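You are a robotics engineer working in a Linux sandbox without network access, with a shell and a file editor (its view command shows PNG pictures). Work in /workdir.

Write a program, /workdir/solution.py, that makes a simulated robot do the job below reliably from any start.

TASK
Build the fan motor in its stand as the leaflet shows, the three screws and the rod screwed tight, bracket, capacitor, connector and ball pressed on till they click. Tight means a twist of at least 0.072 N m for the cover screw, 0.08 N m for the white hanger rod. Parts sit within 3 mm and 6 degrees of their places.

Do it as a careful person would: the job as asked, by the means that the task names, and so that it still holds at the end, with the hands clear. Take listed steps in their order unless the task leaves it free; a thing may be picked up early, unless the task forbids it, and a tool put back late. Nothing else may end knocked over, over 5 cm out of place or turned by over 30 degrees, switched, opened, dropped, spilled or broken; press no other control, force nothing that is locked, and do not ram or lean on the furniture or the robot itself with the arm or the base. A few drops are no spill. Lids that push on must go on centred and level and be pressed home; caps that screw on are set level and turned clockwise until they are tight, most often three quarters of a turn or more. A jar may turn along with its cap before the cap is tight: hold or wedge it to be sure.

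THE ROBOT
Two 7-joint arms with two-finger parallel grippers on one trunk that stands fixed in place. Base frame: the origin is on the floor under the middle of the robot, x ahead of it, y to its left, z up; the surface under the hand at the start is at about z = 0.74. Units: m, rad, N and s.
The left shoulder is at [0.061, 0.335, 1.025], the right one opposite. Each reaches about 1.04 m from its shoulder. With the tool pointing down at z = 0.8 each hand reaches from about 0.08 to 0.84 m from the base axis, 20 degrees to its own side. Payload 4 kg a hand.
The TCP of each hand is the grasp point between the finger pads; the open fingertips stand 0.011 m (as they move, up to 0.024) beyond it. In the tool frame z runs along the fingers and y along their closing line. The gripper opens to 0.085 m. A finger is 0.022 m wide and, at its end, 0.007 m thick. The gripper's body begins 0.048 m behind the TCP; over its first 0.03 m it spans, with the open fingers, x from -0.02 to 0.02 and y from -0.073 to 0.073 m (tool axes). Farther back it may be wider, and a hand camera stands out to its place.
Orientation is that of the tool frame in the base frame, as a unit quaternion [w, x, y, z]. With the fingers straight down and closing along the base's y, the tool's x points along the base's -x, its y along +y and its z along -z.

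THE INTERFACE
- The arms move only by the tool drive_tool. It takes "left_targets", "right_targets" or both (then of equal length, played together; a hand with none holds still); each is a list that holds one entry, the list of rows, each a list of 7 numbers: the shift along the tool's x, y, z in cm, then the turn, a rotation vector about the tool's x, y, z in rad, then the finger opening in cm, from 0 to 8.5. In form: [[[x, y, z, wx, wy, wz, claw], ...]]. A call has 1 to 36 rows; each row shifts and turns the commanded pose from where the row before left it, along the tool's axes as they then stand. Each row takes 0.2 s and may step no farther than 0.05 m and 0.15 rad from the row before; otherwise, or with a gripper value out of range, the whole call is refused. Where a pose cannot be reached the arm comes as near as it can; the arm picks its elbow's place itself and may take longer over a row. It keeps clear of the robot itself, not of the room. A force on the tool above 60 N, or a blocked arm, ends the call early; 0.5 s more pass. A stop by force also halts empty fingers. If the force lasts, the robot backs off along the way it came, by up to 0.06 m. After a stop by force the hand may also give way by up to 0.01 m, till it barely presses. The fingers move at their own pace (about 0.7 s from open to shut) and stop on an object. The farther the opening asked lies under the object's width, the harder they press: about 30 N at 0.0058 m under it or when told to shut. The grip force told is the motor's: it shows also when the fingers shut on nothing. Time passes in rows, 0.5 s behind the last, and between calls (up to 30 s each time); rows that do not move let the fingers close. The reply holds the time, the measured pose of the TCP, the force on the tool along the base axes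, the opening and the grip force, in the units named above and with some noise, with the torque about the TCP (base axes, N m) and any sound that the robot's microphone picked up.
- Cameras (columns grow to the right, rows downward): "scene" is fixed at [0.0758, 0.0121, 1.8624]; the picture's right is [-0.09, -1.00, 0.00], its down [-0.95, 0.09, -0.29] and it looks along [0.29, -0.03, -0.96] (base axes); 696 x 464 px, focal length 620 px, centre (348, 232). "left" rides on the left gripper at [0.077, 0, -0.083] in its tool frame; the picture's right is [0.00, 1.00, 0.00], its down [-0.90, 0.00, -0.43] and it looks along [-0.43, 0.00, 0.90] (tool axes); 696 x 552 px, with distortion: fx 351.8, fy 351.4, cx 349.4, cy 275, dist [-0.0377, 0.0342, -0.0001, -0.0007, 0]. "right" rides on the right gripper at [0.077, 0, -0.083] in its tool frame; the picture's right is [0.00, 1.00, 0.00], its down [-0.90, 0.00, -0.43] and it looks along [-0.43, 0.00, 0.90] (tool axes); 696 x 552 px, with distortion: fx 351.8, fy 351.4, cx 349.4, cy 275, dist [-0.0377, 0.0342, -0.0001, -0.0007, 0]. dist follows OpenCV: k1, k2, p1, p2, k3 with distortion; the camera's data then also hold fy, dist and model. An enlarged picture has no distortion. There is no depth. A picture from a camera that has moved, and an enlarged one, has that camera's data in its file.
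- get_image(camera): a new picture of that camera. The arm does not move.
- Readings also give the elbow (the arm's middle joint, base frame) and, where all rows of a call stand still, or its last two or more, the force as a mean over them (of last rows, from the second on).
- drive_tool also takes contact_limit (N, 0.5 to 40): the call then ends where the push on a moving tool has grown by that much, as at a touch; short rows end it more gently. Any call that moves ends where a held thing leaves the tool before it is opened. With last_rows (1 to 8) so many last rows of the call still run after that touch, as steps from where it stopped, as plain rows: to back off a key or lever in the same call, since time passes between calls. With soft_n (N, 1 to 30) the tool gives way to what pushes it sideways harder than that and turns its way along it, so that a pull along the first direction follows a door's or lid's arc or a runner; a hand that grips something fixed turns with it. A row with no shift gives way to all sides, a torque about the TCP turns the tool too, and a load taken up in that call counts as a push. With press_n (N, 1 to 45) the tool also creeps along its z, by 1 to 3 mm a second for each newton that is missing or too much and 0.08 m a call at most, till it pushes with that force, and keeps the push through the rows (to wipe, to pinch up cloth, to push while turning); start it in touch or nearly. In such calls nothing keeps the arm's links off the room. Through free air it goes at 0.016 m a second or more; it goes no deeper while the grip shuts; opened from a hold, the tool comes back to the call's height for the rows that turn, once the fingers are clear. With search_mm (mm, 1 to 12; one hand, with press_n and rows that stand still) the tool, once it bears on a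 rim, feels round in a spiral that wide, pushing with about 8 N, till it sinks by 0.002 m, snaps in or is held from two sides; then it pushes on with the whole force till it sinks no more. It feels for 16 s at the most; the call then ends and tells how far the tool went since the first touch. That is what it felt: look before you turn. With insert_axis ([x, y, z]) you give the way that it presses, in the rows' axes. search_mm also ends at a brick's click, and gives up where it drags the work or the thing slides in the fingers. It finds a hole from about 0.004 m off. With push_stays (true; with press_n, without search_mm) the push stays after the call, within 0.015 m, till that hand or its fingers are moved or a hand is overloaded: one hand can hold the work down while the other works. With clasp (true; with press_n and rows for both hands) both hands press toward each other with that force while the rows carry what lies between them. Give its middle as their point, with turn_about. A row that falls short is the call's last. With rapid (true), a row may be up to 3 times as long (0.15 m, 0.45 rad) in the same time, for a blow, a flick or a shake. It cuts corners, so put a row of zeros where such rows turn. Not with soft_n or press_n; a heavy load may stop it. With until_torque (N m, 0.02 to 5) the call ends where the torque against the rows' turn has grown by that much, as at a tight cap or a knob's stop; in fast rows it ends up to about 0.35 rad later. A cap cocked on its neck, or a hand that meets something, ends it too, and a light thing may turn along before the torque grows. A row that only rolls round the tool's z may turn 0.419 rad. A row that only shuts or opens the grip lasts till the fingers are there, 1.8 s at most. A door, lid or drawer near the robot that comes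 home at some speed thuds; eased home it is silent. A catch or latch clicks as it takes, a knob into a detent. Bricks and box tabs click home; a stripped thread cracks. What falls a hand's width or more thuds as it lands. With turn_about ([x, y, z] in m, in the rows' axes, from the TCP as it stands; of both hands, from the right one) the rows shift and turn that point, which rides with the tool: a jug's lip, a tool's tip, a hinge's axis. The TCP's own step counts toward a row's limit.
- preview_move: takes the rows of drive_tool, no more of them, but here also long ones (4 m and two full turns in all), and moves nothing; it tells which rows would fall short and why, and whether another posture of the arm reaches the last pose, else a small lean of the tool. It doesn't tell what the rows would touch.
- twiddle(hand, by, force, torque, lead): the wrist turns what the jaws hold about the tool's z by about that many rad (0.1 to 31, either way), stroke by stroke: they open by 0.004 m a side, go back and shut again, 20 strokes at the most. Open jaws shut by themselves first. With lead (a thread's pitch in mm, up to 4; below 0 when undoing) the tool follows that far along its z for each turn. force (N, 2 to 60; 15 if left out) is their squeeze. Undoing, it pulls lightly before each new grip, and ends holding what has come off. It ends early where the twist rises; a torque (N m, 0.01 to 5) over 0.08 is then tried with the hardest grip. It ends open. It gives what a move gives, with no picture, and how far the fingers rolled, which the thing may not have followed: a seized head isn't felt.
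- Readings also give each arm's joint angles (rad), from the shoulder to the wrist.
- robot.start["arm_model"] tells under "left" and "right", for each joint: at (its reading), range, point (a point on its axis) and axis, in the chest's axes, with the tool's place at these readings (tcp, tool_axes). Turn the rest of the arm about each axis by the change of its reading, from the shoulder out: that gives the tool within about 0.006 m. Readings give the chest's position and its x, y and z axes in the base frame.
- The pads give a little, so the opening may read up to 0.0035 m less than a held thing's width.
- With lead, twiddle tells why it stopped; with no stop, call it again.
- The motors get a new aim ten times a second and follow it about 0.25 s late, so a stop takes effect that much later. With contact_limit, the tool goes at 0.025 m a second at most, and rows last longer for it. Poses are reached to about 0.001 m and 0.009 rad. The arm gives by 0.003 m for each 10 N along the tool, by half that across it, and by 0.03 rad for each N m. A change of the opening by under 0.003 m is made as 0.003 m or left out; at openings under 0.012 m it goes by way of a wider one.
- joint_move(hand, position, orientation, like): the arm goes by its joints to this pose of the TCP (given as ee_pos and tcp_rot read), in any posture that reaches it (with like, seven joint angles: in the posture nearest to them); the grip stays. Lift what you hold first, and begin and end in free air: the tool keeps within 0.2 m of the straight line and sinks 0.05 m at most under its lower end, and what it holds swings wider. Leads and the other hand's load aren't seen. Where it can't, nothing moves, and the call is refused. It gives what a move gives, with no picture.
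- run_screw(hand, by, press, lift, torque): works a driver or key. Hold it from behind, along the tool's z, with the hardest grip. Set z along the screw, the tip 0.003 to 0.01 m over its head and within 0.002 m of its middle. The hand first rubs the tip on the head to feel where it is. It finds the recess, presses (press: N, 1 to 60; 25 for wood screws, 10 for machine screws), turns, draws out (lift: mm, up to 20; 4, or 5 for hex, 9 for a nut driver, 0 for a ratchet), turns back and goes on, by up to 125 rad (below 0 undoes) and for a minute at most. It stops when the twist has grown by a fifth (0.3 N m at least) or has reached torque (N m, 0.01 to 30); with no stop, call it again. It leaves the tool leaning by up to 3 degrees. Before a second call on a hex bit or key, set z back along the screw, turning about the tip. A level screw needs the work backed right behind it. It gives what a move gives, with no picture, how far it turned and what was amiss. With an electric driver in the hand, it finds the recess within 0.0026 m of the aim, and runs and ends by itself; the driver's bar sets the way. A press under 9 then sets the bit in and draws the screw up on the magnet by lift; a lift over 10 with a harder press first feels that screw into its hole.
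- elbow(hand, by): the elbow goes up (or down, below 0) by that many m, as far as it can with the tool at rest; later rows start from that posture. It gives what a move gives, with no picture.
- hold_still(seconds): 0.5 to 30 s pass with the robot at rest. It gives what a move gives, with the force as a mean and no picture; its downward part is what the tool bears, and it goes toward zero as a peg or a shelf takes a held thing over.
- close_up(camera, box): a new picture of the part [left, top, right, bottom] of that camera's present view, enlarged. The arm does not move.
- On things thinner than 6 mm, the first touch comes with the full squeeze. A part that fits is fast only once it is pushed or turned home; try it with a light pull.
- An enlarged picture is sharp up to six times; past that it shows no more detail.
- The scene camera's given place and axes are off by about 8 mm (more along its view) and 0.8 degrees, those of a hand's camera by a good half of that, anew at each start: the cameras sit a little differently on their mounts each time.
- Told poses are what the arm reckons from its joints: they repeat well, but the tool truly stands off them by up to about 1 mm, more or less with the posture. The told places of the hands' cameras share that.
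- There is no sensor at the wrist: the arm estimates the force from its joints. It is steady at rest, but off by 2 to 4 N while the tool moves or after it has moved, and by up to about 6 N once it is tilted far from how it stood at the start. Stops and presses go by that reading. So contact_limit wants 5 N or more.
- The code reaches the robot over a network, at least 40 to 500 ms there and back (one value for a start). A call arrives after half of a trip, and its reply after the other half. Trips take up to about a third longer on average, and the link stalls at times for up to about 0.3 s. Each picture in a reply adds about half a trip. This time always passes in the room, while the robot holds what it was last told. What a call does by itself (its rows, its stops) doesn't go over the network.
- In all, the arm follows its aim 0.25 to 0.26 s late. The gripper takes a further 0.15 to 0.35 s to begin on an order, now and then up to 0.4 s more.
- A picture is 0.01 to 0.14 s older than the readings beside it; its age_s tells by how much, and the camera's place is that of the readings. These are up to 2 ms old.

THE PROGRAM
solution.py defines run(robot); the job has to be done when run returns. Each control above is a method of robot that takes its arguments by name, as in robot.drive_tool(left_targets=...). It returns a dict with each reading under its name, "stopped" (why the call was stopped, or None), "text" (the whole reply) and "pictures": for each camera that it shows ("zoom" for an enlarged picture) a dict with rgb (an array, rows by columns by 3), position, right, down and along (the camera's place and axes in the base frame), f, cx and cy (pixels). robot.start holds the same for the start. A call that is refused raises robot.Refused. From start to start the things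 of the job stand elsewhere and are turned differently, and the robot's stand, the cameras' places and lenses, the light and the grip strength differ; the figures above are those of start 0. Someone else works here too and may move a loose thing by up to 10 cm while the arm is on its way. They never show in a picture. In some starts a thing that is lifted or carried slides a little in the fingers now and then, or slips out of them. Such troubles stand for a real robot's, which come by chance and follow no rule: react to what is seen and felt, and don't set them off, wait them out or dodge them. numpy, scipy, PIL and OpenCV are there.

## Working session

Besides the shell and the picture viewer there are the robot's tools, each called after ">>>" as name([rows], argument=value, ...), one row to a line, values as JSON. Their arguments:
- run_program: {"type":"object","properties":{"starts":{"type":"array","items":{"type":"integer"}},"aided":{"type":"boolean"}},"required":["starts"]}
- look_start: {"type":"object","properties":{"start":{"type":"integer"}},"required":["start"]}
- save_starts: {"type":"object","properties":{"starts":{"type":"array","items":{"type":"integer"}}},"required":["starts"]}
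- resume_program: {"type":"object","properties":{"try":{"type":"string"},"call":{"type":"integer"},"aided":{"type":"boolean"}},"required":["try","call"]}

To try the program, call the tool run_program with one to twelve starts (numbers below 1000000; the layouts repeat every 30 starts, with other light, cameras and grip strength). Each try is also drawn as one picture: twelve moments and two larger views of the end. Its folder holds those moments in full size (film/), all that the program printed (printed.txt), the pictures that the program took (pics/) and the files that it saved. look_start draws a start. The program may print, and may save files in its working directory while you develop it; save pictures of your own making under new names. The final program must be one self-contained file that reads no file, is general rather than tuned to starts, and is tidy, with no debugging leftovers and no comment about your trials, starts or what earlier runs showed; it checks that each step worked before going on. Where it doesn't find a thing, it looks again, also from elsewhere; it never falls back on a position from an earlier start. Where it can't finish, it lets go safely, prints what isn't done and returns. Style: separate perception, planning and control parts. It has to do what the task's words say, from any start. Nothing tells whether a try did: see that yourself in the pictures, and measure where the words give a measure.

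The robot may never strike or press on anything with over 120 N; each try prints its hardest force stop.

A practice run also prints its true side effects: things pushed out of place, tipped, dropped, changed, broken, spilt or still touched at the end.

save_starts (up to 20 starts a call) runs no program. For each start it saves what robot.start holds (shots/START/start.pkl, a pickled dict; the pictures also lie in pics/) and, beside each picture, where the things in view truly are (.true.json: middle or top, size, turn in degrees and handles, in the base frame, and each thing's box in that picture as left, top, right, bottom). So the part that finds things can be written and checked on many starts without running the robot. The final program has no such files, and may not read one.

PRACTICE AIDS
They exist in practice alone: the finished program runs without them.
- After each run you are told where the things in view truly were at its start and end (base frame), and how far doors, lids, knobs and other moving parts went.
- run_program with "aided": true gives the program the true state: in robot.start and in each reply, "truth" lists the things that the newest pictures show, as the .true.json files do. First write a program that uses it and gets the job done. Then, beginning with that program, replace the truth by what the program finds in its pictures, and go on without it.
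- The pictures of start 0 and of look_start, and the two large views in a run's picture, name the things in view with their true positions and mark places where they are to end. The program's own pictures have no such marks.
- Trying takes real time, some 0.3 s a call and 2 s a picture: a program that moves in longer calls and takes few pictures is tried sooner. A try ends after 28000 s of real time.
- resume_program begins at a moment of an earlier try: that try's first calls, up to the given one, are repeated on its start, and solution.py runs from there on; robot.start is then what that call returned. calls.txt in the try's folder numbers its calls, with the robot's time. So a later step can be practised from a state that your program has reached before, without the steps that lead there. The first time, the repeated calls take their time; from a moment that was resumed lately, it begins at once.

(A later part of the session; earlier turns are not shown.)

```bash
cd /workdir; sed -n 1,330p src/g_job.py
```

```text
# ======================================================================================
# Control: the job
# ======================================================================================

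OVERTRAVEL = 8 * MM     # the arm gives, so it has to aim this far past a thing to feel it
MISSING = -3 * MM       # fingertips that get this far below a seated part's top have found no part
CALIBRATION_VIEWS = ((0, 0.28, 10), (0, 0.23, 32), (-1.2, 0.2, 12), (1.2, 0.2, 12),     # roll, distance, slant
                     (-0.7, 0.23, 26), (0.7, 0.23, 26), (0, 0.19, 14))
SEARCH = ([0, 0] + [0.6 * MM * heading(k * np.pi / 2) for k in (0, 2, 1, 3)]            # offsets for trying a hole
          + [1.3 * MM * heading(k + 0.5) for k in range(6)])


class Job:
    """Builds the motor."""

    def __init__(self, robot):
        self.link, self.scene = Link(robot), Scene()
        self.hands = Hand(self.link, 'left'), Hand(self.link, 'right')
        self.post_hands(0.0, 0.36)
        self.steps, self.done = leaflet_steps(), []
        self.lost, self.mistaken = [], []       # parts that have gone astray; sightings that were not borne out
        self.setbacks = 0

    def whim(self, hand, tool):
        """A cost by chance for each way to hold a hand. It changes and grows with the setbacks in a step."""
        leanings = np.random.default_rng([self.setbacks, hand.side + 1]).uniform(-1, 1, (3, 3))
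        return 0.25 * self.setbacks * (1 + np.sin(2 * np.sum(leanings * tool.R) + 3 * leanings[0, 0]))

    # ---- Getting about ----

    def other(self, hand):
        return self.hands[hand is self.hands[0]]

    def post_hands(self, middle, aside):
        """Gives the hands their places to wait, that far to both sides of a y."""
        for hand in self.hands:
            place = np.array([0.33, middle + aside * hand.side, WAITING_HEIGHT])
            hand.home = pointing_down(place, hand.arm.azimuth(place))
            self.other(hand).arm.neighbour = hand.arm.bones(hand.arm.posture(hand.home))

    def by_nearness(self):
        return sorted(self.hands, key=lambda hand: length(hand.aim.p - self.scene.motor.p))

    def obstacles(self, hand):
        other = self.other(hand)
        return [*self.scene.things, other.body, other.forearm, *([other.carried] if other.load else [])]

    def travel(self, hand, goal, rest=0):
        if hand.twisted:
            place = np.array([0.33, hand.home.p[1] - 0.2 * hand.side, 1.12])
            with contextlib.suppress(Failure):
                self.rise(hand)
                hand.untwist(pointing_down(place, hand.arm.azimuth(place)))
        floor = self.scene.bench + BOARD_HEIGHT
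        for pose in route(hand.arm, hand.aim, goal, hand.outline, self.obstacles(hand), floor)[:-1]:
            hand.move(pose, tolerance=20 * MM)
        hand.move(goal, rest=rest)

    def rise(self, hand):
        """Takes a hand up far enough for a move by the joints."""
        hand.move(hand.arm.drawn_in(hand.aim.shifted(Z * max(1.12 - hand.aim.p[2], 0))), tolerance=0.1)

    def park(self, hand):
        """Sends a hand to its place; if no straight way leads there, up and then by the joints. An upper arm
        that has turned on the way is turned back."""
        try:
            if length(hand.aim.p - hand.home.p) > 0.01:
                self.travel(hand, hand.home)
        except Failure:
            self.rise(hand)
            hand.swing_to(hand.home)
        if abs(hand.reading('joint angles')[2]) > 0.8:
            with contextlib.suppress(Failure):
                hand.swing_to(hand.home)

    def look(self, hand, point, radius=0.06, distance=0.19, slant=12, bearing=None):
        self.park(self.other(hand))
        bearing = hand.arm.azimuth(point) if bearing is None else bearing
        tool = plan_look(hand.arm, hand.outline, self.obstacles(hand), point, distance, slant * DEG, bearing)
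        self.travel(hand, tool, 2)
        return hand.picture(point, radius)

    def look_twice(self, hand, thing, bearing=None):
        """Two close views of a thing, at different slants."""
        size = thing.shape.size
        hand.spread()
        views = [self.look(hand, thing.middle, max(0.06, 1.2 * size), 0.17 + 1.3 * size, slant, bearing)
                 for slant in (12, 32)]
        for view in views:
            view.explain(self.scene.near(thing.middle, 0.1, but=thing))
        return views

    # ---- Finding things ----

    def set_up(self):
        for hand in self.hands[::-1]:
            if self.scene.motor is None:
                hand.swing_to(hand.home)
        self.find_motor(self.hands[0])
        for hand in self.hands:
            self.calibrate(hand)
        self.scene.fixtures = [Thing(LEAFLET, self.scene.motor @ LEAFLET_PLACE)]
        self.note(self.survey([step.shape for step in self.steps] + [STRIP, DRIVER]))

    def find_motor(self, hand):
        for x, y in (0.44, 0.1), (0.36, 0.1), (0.4, -0.1), (0.44, 0.3):
            spot = np.array([x, y, 1.12])
            self.travel(hand, leaning(pointing_down(spot, 0), np.pi, 0.3, spot), 2)
            stand = find_stand(hand.picture(np.array([x + 0.06, y - 0.02, BENCH_TOP]), 0.22), BENCH_TOP)
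            if stand:
                return self.note_motor(upright([*stand.p[:2], BENCH_TOP + RIM_HEIGHT], stand.yaw))
        raise Failure('the stand is not to be seen')

    def note_motor(self, pose):
        self.scene.motor, self.scene.built['lower cover'] = pose, Thing(LOWER_COVER, pose)
        for hand in self.hands:
            hand.arm.wall = pose.p[1] - WALL_DISTANCE
        self.post_hands(pose.p[1], 0.51)

    def calibrate(self, hand):
        """Finds how the hand's camera sits, from four views of the stand that agree and a touch on its plate."""
        motor, sights = self.scene.motor, []
        for roll, distance, slant in CALIBRATION_VIEWS:
            with contextlib.suppress(Failure):
                view = self.look(hand, motor.p, 0.1, distance, slant, hand.arm.azimuth(motor.p) + roll)
                stand = find_stand(view, self.scene.bench, (motor.p, 25 * MM))
                sights += [(view, stand)] if stand else []
            best = min(itertools.combinations(sights, 4), key=lambda some: calibrate(some)[2], default=sights)
            if len(best) == 4 and calibrate(best)[2] < 0.7 * MM:
                break
        if len(best) < 3:
            raise Failure(f'the {hand.name} camera does not make out the stand')
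        plate = calibrate(best)[1] @ np.array([-0.09, 0, PLATE_HEIGHT - RIM_HEIGHT])
        hand.camera_error, seen, _ = calibrate(best, self.feel_height(hand, plate) + RIM_HEIGHT - PLATE_HEIGHT)
        hand.white = white_of(best)
        if hand is self.hands[0]:
            self.note_motor(seen)
        else:
            hand.bias, hand.aim = hand.bias + motor.p - seen.p, hand.aim.shifted(motor.p - seen.p)

    def feel_height(self, hand, point):
        hand.set_claw(0)
        over = pointing_down(point + Z * 0.075, hand.arm.azimuth(point))
        self.travel(hand, over)
        hand.move(over.shifted(-Z * 0.035))
        self.sink(hand, over.shifted(-Z * 0.07))
        height = hand.pose.p[2] - finger_length(0) + 0.3 * MM
        hand.move(over)
        hand.set_claw(0.06)
        return height

    def sink(self, hand, goal):
        """Goes down gently to the goal, or till the tool bears on something. Gives the way that was left."""
        for _ in range(4):
            before = hand.aim.p[2]
            touched = hand.feel(goal)
            self.check_load(hand)
            if not touched or before - hand.aim.p[2] < 1.2 * MM or hand.aim.p[2] - goal.p[2] < MM:
                break
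        return hand.pose.p[2] - goal.p[2]

    def overview(self, hand, point, distance=0.345):
        """A view from high up, in a list; or an empty list where the hand cannot get to."""
        hand.spread()
        with contextlib.suppress(Failure):
            return [self.look(hand, np.r_[point[:2], self.scene.bench + BOARD_HEIGHT], 0.39 * distance, distance, 10)]
        return []

    def hand_for(self, point):
        return self.hands[int(point[1] < self.scene.motor.p[1])]

    def survey(self, shapes, xs=(-0.1, 0.11), ys=(0.19, 0.39)):
        """Looks over the bench on both sides of the stand for things of these shapes."""
        views = [view for hand in self.hands[::-1] for row, y in enumerate(ys) for x in (xs[::-1] if row % 2 else xs)
                 for view in self.overview(hand, self.scene.motor.p + [x, y * hand.side, 0])]
        return self.recognise(views, shapes)

    def known(self, shapes):
        """What is not to be taken for things of these shapes."""
        return self.scene.things + [thing for thing in self.mistaken if thing.shape in shapes]

    def recognise(self, views, shapes):
        return recognise(views, shapes, self.scene.motor, self.known(shapes))

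    def unseen(self):
        """The shapes of the parts that are neither built in nor known to lie about."""
        needed = Counter(step.shape for step in self.steps if step.name not in self.scene.built)
        return list((needed - Counter(thing.shape for thing in self.scene.loose)).elements())

    def note(self, things):
        for thing in things:
            (self.scene.fixtures if thing.shape in (STRIP, DRIVER) else self.scene.loose).append(thing)

    def search(self, shape, point=None):
        """Looks for a thing that is missing: first near the point where it was, then everywhere."""
        def nearby():
            hand = self.hand_for(point)
            return self.recognise(self.overview(hand, point, 0.36) + self.overview(hand, point, 0.23), [shape])

        def on_stand():
            hand, motor = self.by_nearness()[0], self.scene.motor
            hand.spread()
            views = [self.look(hand, motor.p, 0.11, 0.29, 16, hand.arm.azimuth(motor.p) + roll) for roll in (-1.3, 1.3)]
            return find_on_stand(views, shape, motor, self.known([shape]))

        everywhere = functools.partial(self.survey, [shape])
        closely = functools.partial(self.survey, [shape], (-0.19, 0, 0.18), (0.07, 0.27, 0.47))
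        if point is None:
            looks = closely, on_stand, everywhere
        elif self.scene.over_stand(point):
            looks = on_stand, nearby, everywhere, closely
        else:
            looks = nearby, everywhere, on_stand, closely
        for look in looks:
            found = look()
            if found:
                return self.note(found)
        self.mistaken.clear()

    def examine(self, hand, thing):
        """Measures a loose thing from close by. Gives it anew, with the ground that it rests on."""
        shape, bench = thing.shape, self.scene.bench
        wish = hand.arm.azimuth(thing.middle) + (0, 1, -1)[self.setbacks % 3]
        views = self.look_twice(hand, thing, open_side(thing, self.scene.near(thing.middle, 0.05, but=thing), wish))
        self.scene.loose.remove(thing)
        if self.scene.over_stand(thing.middle):
            seen = perched(shape, thing.pose, views)
            ground = seen.quality > FAIR_QUALITY and Level(bench + PLATE_HEIGHT)
        else:
            seen = measure(thing, views, bench, self.scene.things)
            ground = seen and Ground(views[0], seen.middle, bench)
        if not ground:
            self.search(shape, thing.middle)
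            self.mistaken.append(thing)
            raise Failure(f'the {shape.name} was not where it had been seen')
        seen = self.oriented(hand, seen, views)
        self.scene.loose.append(seen)
        self.note(stray for stray in self.recognise(views, self.unseen()) if stray.quality > FAIR_QUALITY)
        return seen, ground

    def oriented(self, hand, thing, views):
        """Settles what a thing's outline leaves open: which ear is its first, or which face its top. A box that may
        have tumbled is looked at from two sides for that."""
        shape, pose = thing.shape, thing.pose
        if shape is UPPER_COVER:
            return Thing(shape, first_ear_ahead(pose), thing.quality)
        if shape is CAPACITOR and thing.stance == FALLEN:
            return turned_by_its_print(thing, views)
        if shape in (CAPACITOR, CONNECTOR) and (thing.stance != UPRIGHT or self.setbacks):
            sides = [self.look(hand, thing.middle, slant=32, bearing=bearing_of(pose.R @ (Y + Z) * side))
                     for side in (-1, 1)]
            return (turned_by_its_print if shape is CAPACITOR else turned_by_its_contacts)(thing, views + sides)
        return thing

    # ---- Taking things ----

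    def fetch(self, step):
        """Gets the step's part into a hand that can put it in. Gives that hand."""
        for attempt in range(5):
            thing = self.choose_part(step.shape)
            hand = self.hand_for(thing.middle)
            thing, ground = self.examine(hand, thing)
            awkward = thing.stance != UPRIGHT and attempt == 0 and self.setbacks % 3 == 2
            grasp, purpose = self.choose_grasp(self.hands, thing, ground, step, awkward)
            if grasp and grasp.hand is not hand:
                hand = grasp.hand
                thing, ground = self.examine(hand, thing)
                grasp, purpose = self.choose_grasp([hand], thing, ground, step, awkward)
            if not grasp:
                self.drag(hand, thing, ground)
                continue
            self.pick(grasp, thing)
            if purpose == 'work':
                return hand
            if purpose == 'pass':
                return self.pass_over(hand, step)
            self.lay_down(hand, step, purpose == 'right')
        raise Failure(f'the {step.shape.name} offers no hold')

    def choose_part(self, shape):
        """The loose part of that shape that is easiest to take."""
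        def trouble(thing):
            return thing.pose.tilt - 20 * room(thing.skin, self.scene.near(thing.middle, 0.05, but=thing))

        if not any(thing.shape is shape for thing in self.scene.loose):
            strips = (thing.middle for thing in self.scene.fixtures if thing.shape is STRIP and shape is SCREW)
            self.search(shape, next(strips, None))
        things = [thing for thing in self.scene.loose if thing.shape is shape]
        if not things:
            raise Failure(f'no {shape.name} is to be found')
        return sorted(things, key=trouble)[self.setbacks // 3 % len(things)]

    def useful_grasp(self, hands, thing, ground, step):
        """A grasp with which to put the thing in, to pass it to the other hand or to right it; with that purpose."""
        def working(grasp):
            cost, tool = self.setting(grasp.hand, step, grasp.tool.inv() @ thing.pose, grasp.width, step.entry)
            return cost if tool else None

        def passing(grasp):
            grips = taking_grips(thing.shape, thing.pose.inv() @ grasp.tool, grasp.width)
            return next((cost for cost, _, _ in grips), None)

        if thing.stance == UPRIGHT:
            purpose, sequel = 'work', working
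        elif thing.stance in (FALLEN, ON_END) and thing.shape is not SCREW:
            purpose, sequel = 'right', functools.partial(cost_of_righting, thing=thing)
        elif thing.shape is SCREW and overhangs(thing, ground):
            return None
        else:
            purpose, sequel = 'pass', passing
            _, grip, width = min(tool_poses(WORKING_HOLDS[thing.shape], Pose()), key=lambda option: option[0])
            hands = [hand for hand in hands if self.setting(self.other(hand), step, grip.inv(), width, step.entry)[1]]
        holds = USEFUL_HOLDS[thing.stance][thing.shape]
        grasp = plan_grasp(hands, thing, holds, self.scene, ground, sequel, self.whim)
        return grasp and (grasp, purpose)

    def choose_grasp(self, hands, thing, ground, step, awkward):
        """A useful grasp; or, if there is none or the thing has proved to lie awkwardly, one with which to shift it."""
        choice = not awkward and self.useful_grasp(hands, thing, ground, step)
        if choice:
            return choice
        holds = SHIFTING_HOLDS.get((thing.shape, thing.stance), []) + USEFUL_HOLDS[thing.stance][thing.shape]
        sequel = functools.partial(cost_of_shifting, thing=thing)
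        return plan_grasp(hands, thing, holds, self.scene, ground, sequel, self.whim), 'shift'

    def drag(self, hand, thing, ground):
        """Draws a thing out from between its neighbours, under the fingertips."""
        tool, way = plan_drag(hand, thing, self.scene, ground, self.whim)
```

```bash
cd /workdir; sed -n 330,900p src/g_job.py | cut -c1-125 | head -330
```

```text
        tool, way = plan_drag(hand, thing, self.scene, ground, self.whim)
        hand.set_claw(0)
        self.travel(hand, tool.shifted(Z * 0.035))
        self.sink(hand, tool.shifted(-Z * OVERTRAVEL))
        hand.push(5, np.linspace(0 * Z, way, 13))
        hand.move(hand.aim.shifted(Z * 0.035))
        self.scene.loose.remove(thing)
        self.scene.loose.append(Thing(thing.shape, thing.pose.shifted(way / 2)))

    def pick(self, grasp, thing):
        hand, tool, width, opening = grasp
        over = above(tool, thing)
        hand.set_claw(opening)
        self.travel(hand, over, 2)
        view = hand.picture(thing.middle, max(0.05, 1.2 * thing.shape.size))
        view.explain(self.scene.near(thing.middle, 0.1, but=thing))
        seen = fit(thing.shape, thing.pose, [view], 1.5 * MM, LEVEL)
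        if view.edge_score(thing.shape, seen)[0] < 0.15 or length(seen.p - thing.pose.p) > 3 * MM:
            raise Failure(f'the {thing.shape.name} has moved')
        to_the_floor = tool.p[2] - finger_length(width) - thing.skin[:, 2].min() < 1.2 * MM
        beyond = 3 * MM * to_the_floor
        if self.sink(hand, tool.shifted(-Z * beyond)) > beyond + 2.5 * MM:
            hand.move(over)
            raise Failure(f'the fingers met something at the {thing.shape.name}')
        hand.set_claw(0)
        if thing.shape is SCREW and thing.stance == FALLEN:     # it swings round between the pads
            width = min(width, max(hand.opening, 4 * MM) + MM)
        if not hand.holds(width):
            hand.set_claw(opening)
            hand.move(over)
            raise Failure(f'the fingers missed the {thing.shape.name}')
        slip = (hand.pose.inv() @ tool.p) * [1, 0, not to_the_floor]
        hand.load = Load(thing.shape, (tool.inv() @ thing.pose).shifted(slip), width, thing.footing.inv() @ thing.pose)
        self.scene.loose.remove(thing)
        hand.move(over, 15 * MM)
        self.check_load(hand)

    def check_load(self, hand):
        if hand.load and not hand.holds(hand.load.width):
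            raise Failure(f'the {hand.load.shape.name} has slipped from the fingers')

    def regard(self, hand):
        """Finds how the held part sits in the fingers, with the other hand's camera looking on from the side.
        Gives the view of the holding hand."""
        part, watcher, views = hand.carried, self.other(hand), []
        radius = max(0.045, 1.15 * part.shape.size)
        watcher.spread()
        with contextlib.suppress(Failure):
            beside = plan_side_look(watcher.arm, watcher.outline, self.obstacles(watcher), part, hand.body, hand.arm)
            self.travel(watcher, beside, 2)
            views.append(watcher.picture(part.middle, radius, [hand.body]))
        self.park(watcher)
        views.insert(0, hand.picture(part.pose.p, radius))
        self.check_load(hand)
        hand.load = hand.load._replace(pose=hand.pose.inv() @ held_pose(hand.carried, hand.pose, views))
        return views[0]

    def pass_over(self, giver, step):
        """Hands a part that is held by its foot to the other hand, which takes it by its top."""
        def fits(grip, width):
            return self.setting(taker, step, grip.inv(), width, step.entry)[1]

        taker, shape = self.other(giver), step.shape
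        meeting = plan_meeting(giver, taker, self.scene, fits, self.whim)
        if not meeting:
            raise Failure(f'the hands cannot meet to pass the {shape.name}')
        showing, grip, width = meeting
        self.travel(giver, showing, 2)
        taker.spread()
        views = []
        for pose in backed_off(giver.carried.pose @ grip):
            (taker.move if views else functools.partial(self.travel, taker))(pose, rest=2)
            views.append(taker.picture(giver.carried.middle, 0.055, [giver.body]))
        seen = spot(shape, giver.carried.pose, views, 4.5 * MM, swings(giver.pose.R[:, 1]))
        self.check_load(giver)
        if seen.quality < LEAST_QUALITY:
            raise Failure(f'the {taker.name} camera does not make out the {shape.name}')
        taking = seen.pose @ grip
        taker.set_claw(width + 9 * MM)
        taker.move(taking @ Pose(-Z * 0.015))
        taker.feel(taking)
        slip = (taker.pose.inv() @ taking.p) * [1, 0, 1]
        taker.set_claw(0)
        if not taker.holds(width) or slip[2] > 2.5 * MM:
            taker.set_claw(width + 9 * MM)
            taker.back_off(0.05)
            raise Failure(f'the {taker.name} hand missed the {shape.name}')
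        giver.set_claw(giver.load.width + 8 * MM)
        giver.load, taker.load = None, Load(shape, grip.inv().shifted(slip), width, Pose())
        giver.back_off(0.05)
        self.park(giver)
        return taker

    def lay_down(self, hand, step, righted=False):
        """Puts the held part down, upright or as it lay, where it can be taken up again in a better way."""
        self.park(self.other(hand))
        resting = Pose() if righted else hand.load.resting
        boards = Level(self.scene.bench + BOARD_HEIGHT)
        tool = plan_laying(hand, resting, self.scene, lambda thing: self.useful_grasp(self.hands, thing, boards, step))
        self.travel(hand, tool.shifted(Z * 0.03))
        self.sink(hand, tool.shifted(-Z * 12 * MM))
        self.scene.loose.append(hand.carried)
        self.let_go(hand)

    def let_go(self, hand):
        thing, width = hand.carried, hand.load.width
        hand.load = None
        hand.set_claw(width + 8 * MM)
        hand.move(above(hand.aim, thing), 15 * MM)

    # ---- Putting things in ----

    def setting(self, hand, step, carried, width, slack, now=None):
        return plan_setting(hand.arm, carried, width + 8 * MM, seat_of(step, self.scene), self.scene.things,
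                            rise_of(step), slack * MM, 1 if step.shape is UPPER_COVER else step.shape.turns, now)

    def aligned(self, hand, step, now):
        """The tool pose with the held part on its seat."""
        for slack in step.entry, step.drop:
            tool = self.setting(hand, step, hand.load.pose, hand.load.width, slack, now)[1]
            if tool:
                return tool
        raise Failure(f'the {step.name} cannot be put in as it is held')

    def put_in(self, hand, step):
        """Lowers the held part onto its seat; where it does not enter, looks again and tries beside.
        Gives how far above its seat it has stopped."""
        rise, mouth, tool = rise_of(step), np.array([*step.offset[:2], step.mouth]) * MM, None
        for offset in SEARCH:
            tool = self.aligned(hand, step, tool)
            if length(tool.shifted(Z * rise).p - hand.aim.p) > 2 * MM:
                self.travel(hand, tool.shifted(Z * rise), 2)
            view = self.regard(hand)
            view.hands = [*view.hands, hand.carried]
            self.remeasure(step.mate, [view], mouth, 0.6 * step.shape.size + 6 * MM)
            tool = self.aligned(hand, step, tool)
            hand.move(tool.shifted(offset + Z * (depth_of(step) + 8 * MM)))
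            height = self.lower(hand, step, tool.shifted(offset - Z * OVERTRAVEL))
            if height < step.drop * MM:
                return height
            hand.move(hand.aim.shifted(Z * (rise - height)), rest=2)
        raise Failure(f'the {step.name} does not go in')

    def lower(self, hand, step, goal):
        """Lowers the held part, and wriggles it where it has entered but sticks. The collar may have to draw
        the shaft to the middle of the upper cover. Gives the height above the seat."""
        self.sink(hand, goal)
        for stir in 1.5 * MM, 2.5 * MM:
            height = self.height_over_seat(hand, step)
            if step.entry * MM < height < depth_of(step) - 3 * MM:
                centre = self.scene.built['upper cover'] if step.shape is COLLAR and height < 6 * MM else hand.carried
                hand.push(8, stirring(stir, (centre.pose.p - hand.carried.pose.p) * [1, 1, 0]))
                self.check_load(hand)
        return self.height_over_seat(hand, step)

    def height_over_seat(self, hand, step):
        return hand.carried.pose.p[2] - seat_of(step, self.scene).p[2]

    def remeasure(self, name, views, mouth=None, radius=0.0, sweep=6 * DEG):
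        """Fits a part of the motor anew, and last by its edges round the mouth that another part is to enter."""
        thing = self.scene.built[name]
        for view in views:
            view.explain(self.scene.near(thing.middle, 0.1, but=thing))
        if thing.shape in (UPPER_COVER, BRACKET):
            pose = fit(thing.shape, turned_round(thing, views, sweep), views, MM, BUILT_IN)
        else:
            pose = fit(thing.shape, thing.pose, views, 1.5 * MM, BUILT_IN)
        if radius:
            pose = fit(thing.shape.detail(mouth, radius), pose, views, 0.8 * MM, REFINED)
        self.scene.built[name] = Thing(thing.shape, pose)

    def press(self, hand, forces):
        """Pushes down, harder and harder, till something snaps or slides."""
        start = hand.pose.p[2]
        for force in forces:
            if not self.link.snapped and start - hand.pose.p[2] < 5 * MM:
                hand.push(force)

    def gauge(self, step, then=None, within=np.inf):
        """Feels with the fingertips how far a part stands above its seat; if asked, after doing something to it,
        provided it is there and within that height."""
        hand, tool, opening, rise = plan_push(self.by_nearness(), step, self.scene)
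        self.park(self.other(hand))
        hand.set_claw(opening)
        self.travel(hand, tool.shifted(Z * rise))
        height = self.sink(hand, tool.shifted(-Z * OVERTRAVEL)) - OVERTRAVEL
        if then and MISSING < height < within:
            then(hand)
            hand.move(hand.aim.shifted(Z * 3 * MM))
            height = self.sink(hand, tool.shifted(-Z * OVERTRAVEL)) - OVERTRAVEL
        hand.move(tool.shifted(Z * rise))
        return height

    def inspect(self, step):
        """Makes sure that a part is on its seat: by sight, and by touch where a doubt remains."""
        sure = self.scene.built[step.name].quality > 0
        views = self.look_twice(self.by_nearness()[0], self.scene.built[step.name])
        self.remeasure(step.name, views, sweep=60 * DEG)
        seated = looks_seated(self.scene.built[step.name], views)
        if step.shape in PUSHES and not (sure and seated):
            height = self.gauge(step, lambda hand: hand.push(10, stirring(MM)))
            if abs(height) > 2.2 * MM:
                self.unbuild(step, height)
        elif not seated:
            self.unbuild(step, 0.0)

    def square_cover(self, step):
        """Where the upper cover sits turned, pinches one of its ears together with the ear beneath it."""
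        for allowed in 0.4 * DEG, DEG, 1.3 * DEG:
            self.inspect(step)
            upper, lower = (self.scene.built[name].pose for name in (step.name, step.mate))
            twist = abs(wrap(upper.yaw - lower.yaw, EAR_ANGLES[1]))
            if twist < allowed:
                return
            if twist > 14 * DEG:
                break
            hand, tool = plan_squaring(self.by_nearness(), lower)
            self.park(self.other(hand))
            opening = EAR_WIDTH + 2 * twist * EAR_RADIUS + 14 * MM
            hand.set_claw(opening)
            self.travel(hand, tool.shifted(Z * 0.035))
            if self.sink(hand, tool) < 1.5 * MM:
                hand.set_claw(0)
                hand.set_claw(opening)
            hand.move(tool.shifted(Z * 0.035))
        self.unbuild(step, 0.0)

    def unbuild(self, step, height):
        """Takes note that a part is not on its seat after all, but at that height or missing."""
        thing = Thing(step.shape, self.scene.built.pop(step.name).pose.shifted(Z * height))
        (self.scene.loose if height > MISSING else self.lost).append(thing)
        raise Failure(f'the {step.name} is not on its seat')

    def snap_home(self, step):
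        if not self.link.snapped:
            height = self.gauge(step, lambda hand: self.press(hand, (22, 32, 42)), step.entry * MM)
            if not (self.link.snapped or MISSING < height < MM):
                self.unbuild(step, height)

    # ---- Screwing ----

    def tighten_screw(self, step):
        """Turns a screw till the pads slip round its head, which takes more twist than is asked for."""
        screw, height = self.scene.built[step.name].pose, self.gauge(step)
        if not MISSING < height < step.entry * MM:
            self.unbuild(step, height)
        hand, offset, first, middle, last = plan_screw_strokes(self.by_nearness(), screw, self.scene.motor)
        self.park(self.other(hand))
        hand.set_claw(16 * MM)
        look = functools.partial(self.look, hand, screw.p + Z * 0.02, 0.03, 0.16, 8, middle)
        for turns in [max(height + MM, 0) / SCREW_PITCH + 0.2] + [0.9] * 5:
            self.wind_screw(hand, functools.partial(screw_tool, screw, offset), first, last, turns)
            before = look()
            before.explain([self.scene.built[step.mate]])
            screw = screw_head(screw, before)
            held = self.nip_screw(hand, functools.partial(screw_tool, screw, 0.6 * offset), middle)
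            if held and likeness(screw, before, look()) > 0.9 and self.gauge(step) < 1.2 * MM:
                return
            hand.set_claw(16 * MM)
        height = self.gauge(step)
        if not MISSING < height < 3 * MM:
            self.unbuild(step, height)
        raise Failure(f'the {step.name} does not come tight')

    def wind_screw(self, hand, tool_at, first, last, turns):
        """Runs a screw down in long strokes, till the turns are made or the head slips from the pads."""
        forth = [tool_at(bearing, 0.3 * MM) for bearing in np.linspace(first, last, 11)]
        back = [tool_at(bearing, 3 * MM) for bearing in np.linspace(last, first, 9)]
        self.travel(hand, tool_at(first, 0.02))
        self.sink(hand, back[-1])
        for stroke in range(int(turns * 2 * np.pi / (first - last)) + 1):
            if hand.play([*back[:9 * (stroke > 0)], forth[0], 0.0, *forth[1:], 16 * MM], rapid=True):
                hand.set_claw(16 * MM)
                break
            hand.raise_elbow()
        hand.move(hand.aim.shifted(Z * 0.015))

    def nip_screw(self, hand, tool_at, middle):
        """An eighth of a turn with a deep grip. Tells whether the pads kept hold of the head."""
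        stroke = [tool_at(middle + angle, -0.5 * MM) for angle in np.linspace(0.4, -0.4, 9)]
        self.travel(hand, stroke[0].shifted(Z * 0.015))
        self.sink(hand, stroke[0])
        hand.play([0.0, *stroke[1:]])
        held = hand.opening > 7.8 * MM
        hand.set_claw(16 * MM)
        hand.move(hand.aim.shifted(Z * 0.015))
        return held

    def tighten_rod(self, step):
        rod, tight = self.scene.built[step.name].pose, False
        bracket = upright(self.scene.built['bracket'].pose.p, self.scene.motor.yaw)
        for _ in range(4):
            height = self.gauge(step)
            if not MISSING < height < step.entry * MM:
                self.unbuild(step, height)
            if tight and height < 1.5 * MM:
                return
            turner, turning, holder, holding = plan_rod_turning(self.hands, rod, bracket, self.scene.things)
            self.park(turner)
            holder.set_claw(56 * MM)
            self.travel(holder, holding @ Pose(-Z * 0.05))
            holder.feel(holding, 10)
            holder.set_claw(0)
            tight = self.turn_rod(turner, turning, height)
            self.park(turner)
            holder.set_claw(56 * MM)
            holder.move(holding @ Pose(-Z * 0.05))
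        raise Failure('the rod does not come tight')

    def turn_rod(self, hand, turning, height):
        """Runs the rod nearly down in long strokes, and then turns it till the twist rises. Tells whether it did."""
        rolls = [turning @ upright((0, 0, 0), roll) for roll in np.linspace(-2.5, 2.5, 13)]
        advance = ROD_PITCH * 5 / (2 * np.pi)
        hand.set_claw(32 * MM)
        self.travel(hand, rolls[0].shifted(Z * 0.05))
        self.sink(hand, rolls[0])
        strokes = int((height - 0.6 * MM) / advance)
        for stroke in range(strokes):
            forth = [pose.shifted(-Z * advance * (stroke + k / 12)) for k, pose in enumerate(rolls)]
            back = [pose.shifted(-Z * advance * (stroke + 1)) for pose in rolls[::-1]]
            if hand.play([0.0, *forth[1:], 32 * MM, *back[1:7 if stroke == strokes - 1 else 13]], rapid=True):
                break
        tight = any(hand.twiddle(6.0, 0.15, ROD_PITCH) for _ in range(3))
        hand.set_claw(32 * MM)
        hand.move(hand.aim.shifted(Z * 0.06))
        return tight

    # ---- The steps ----

    def place(self, step):
```

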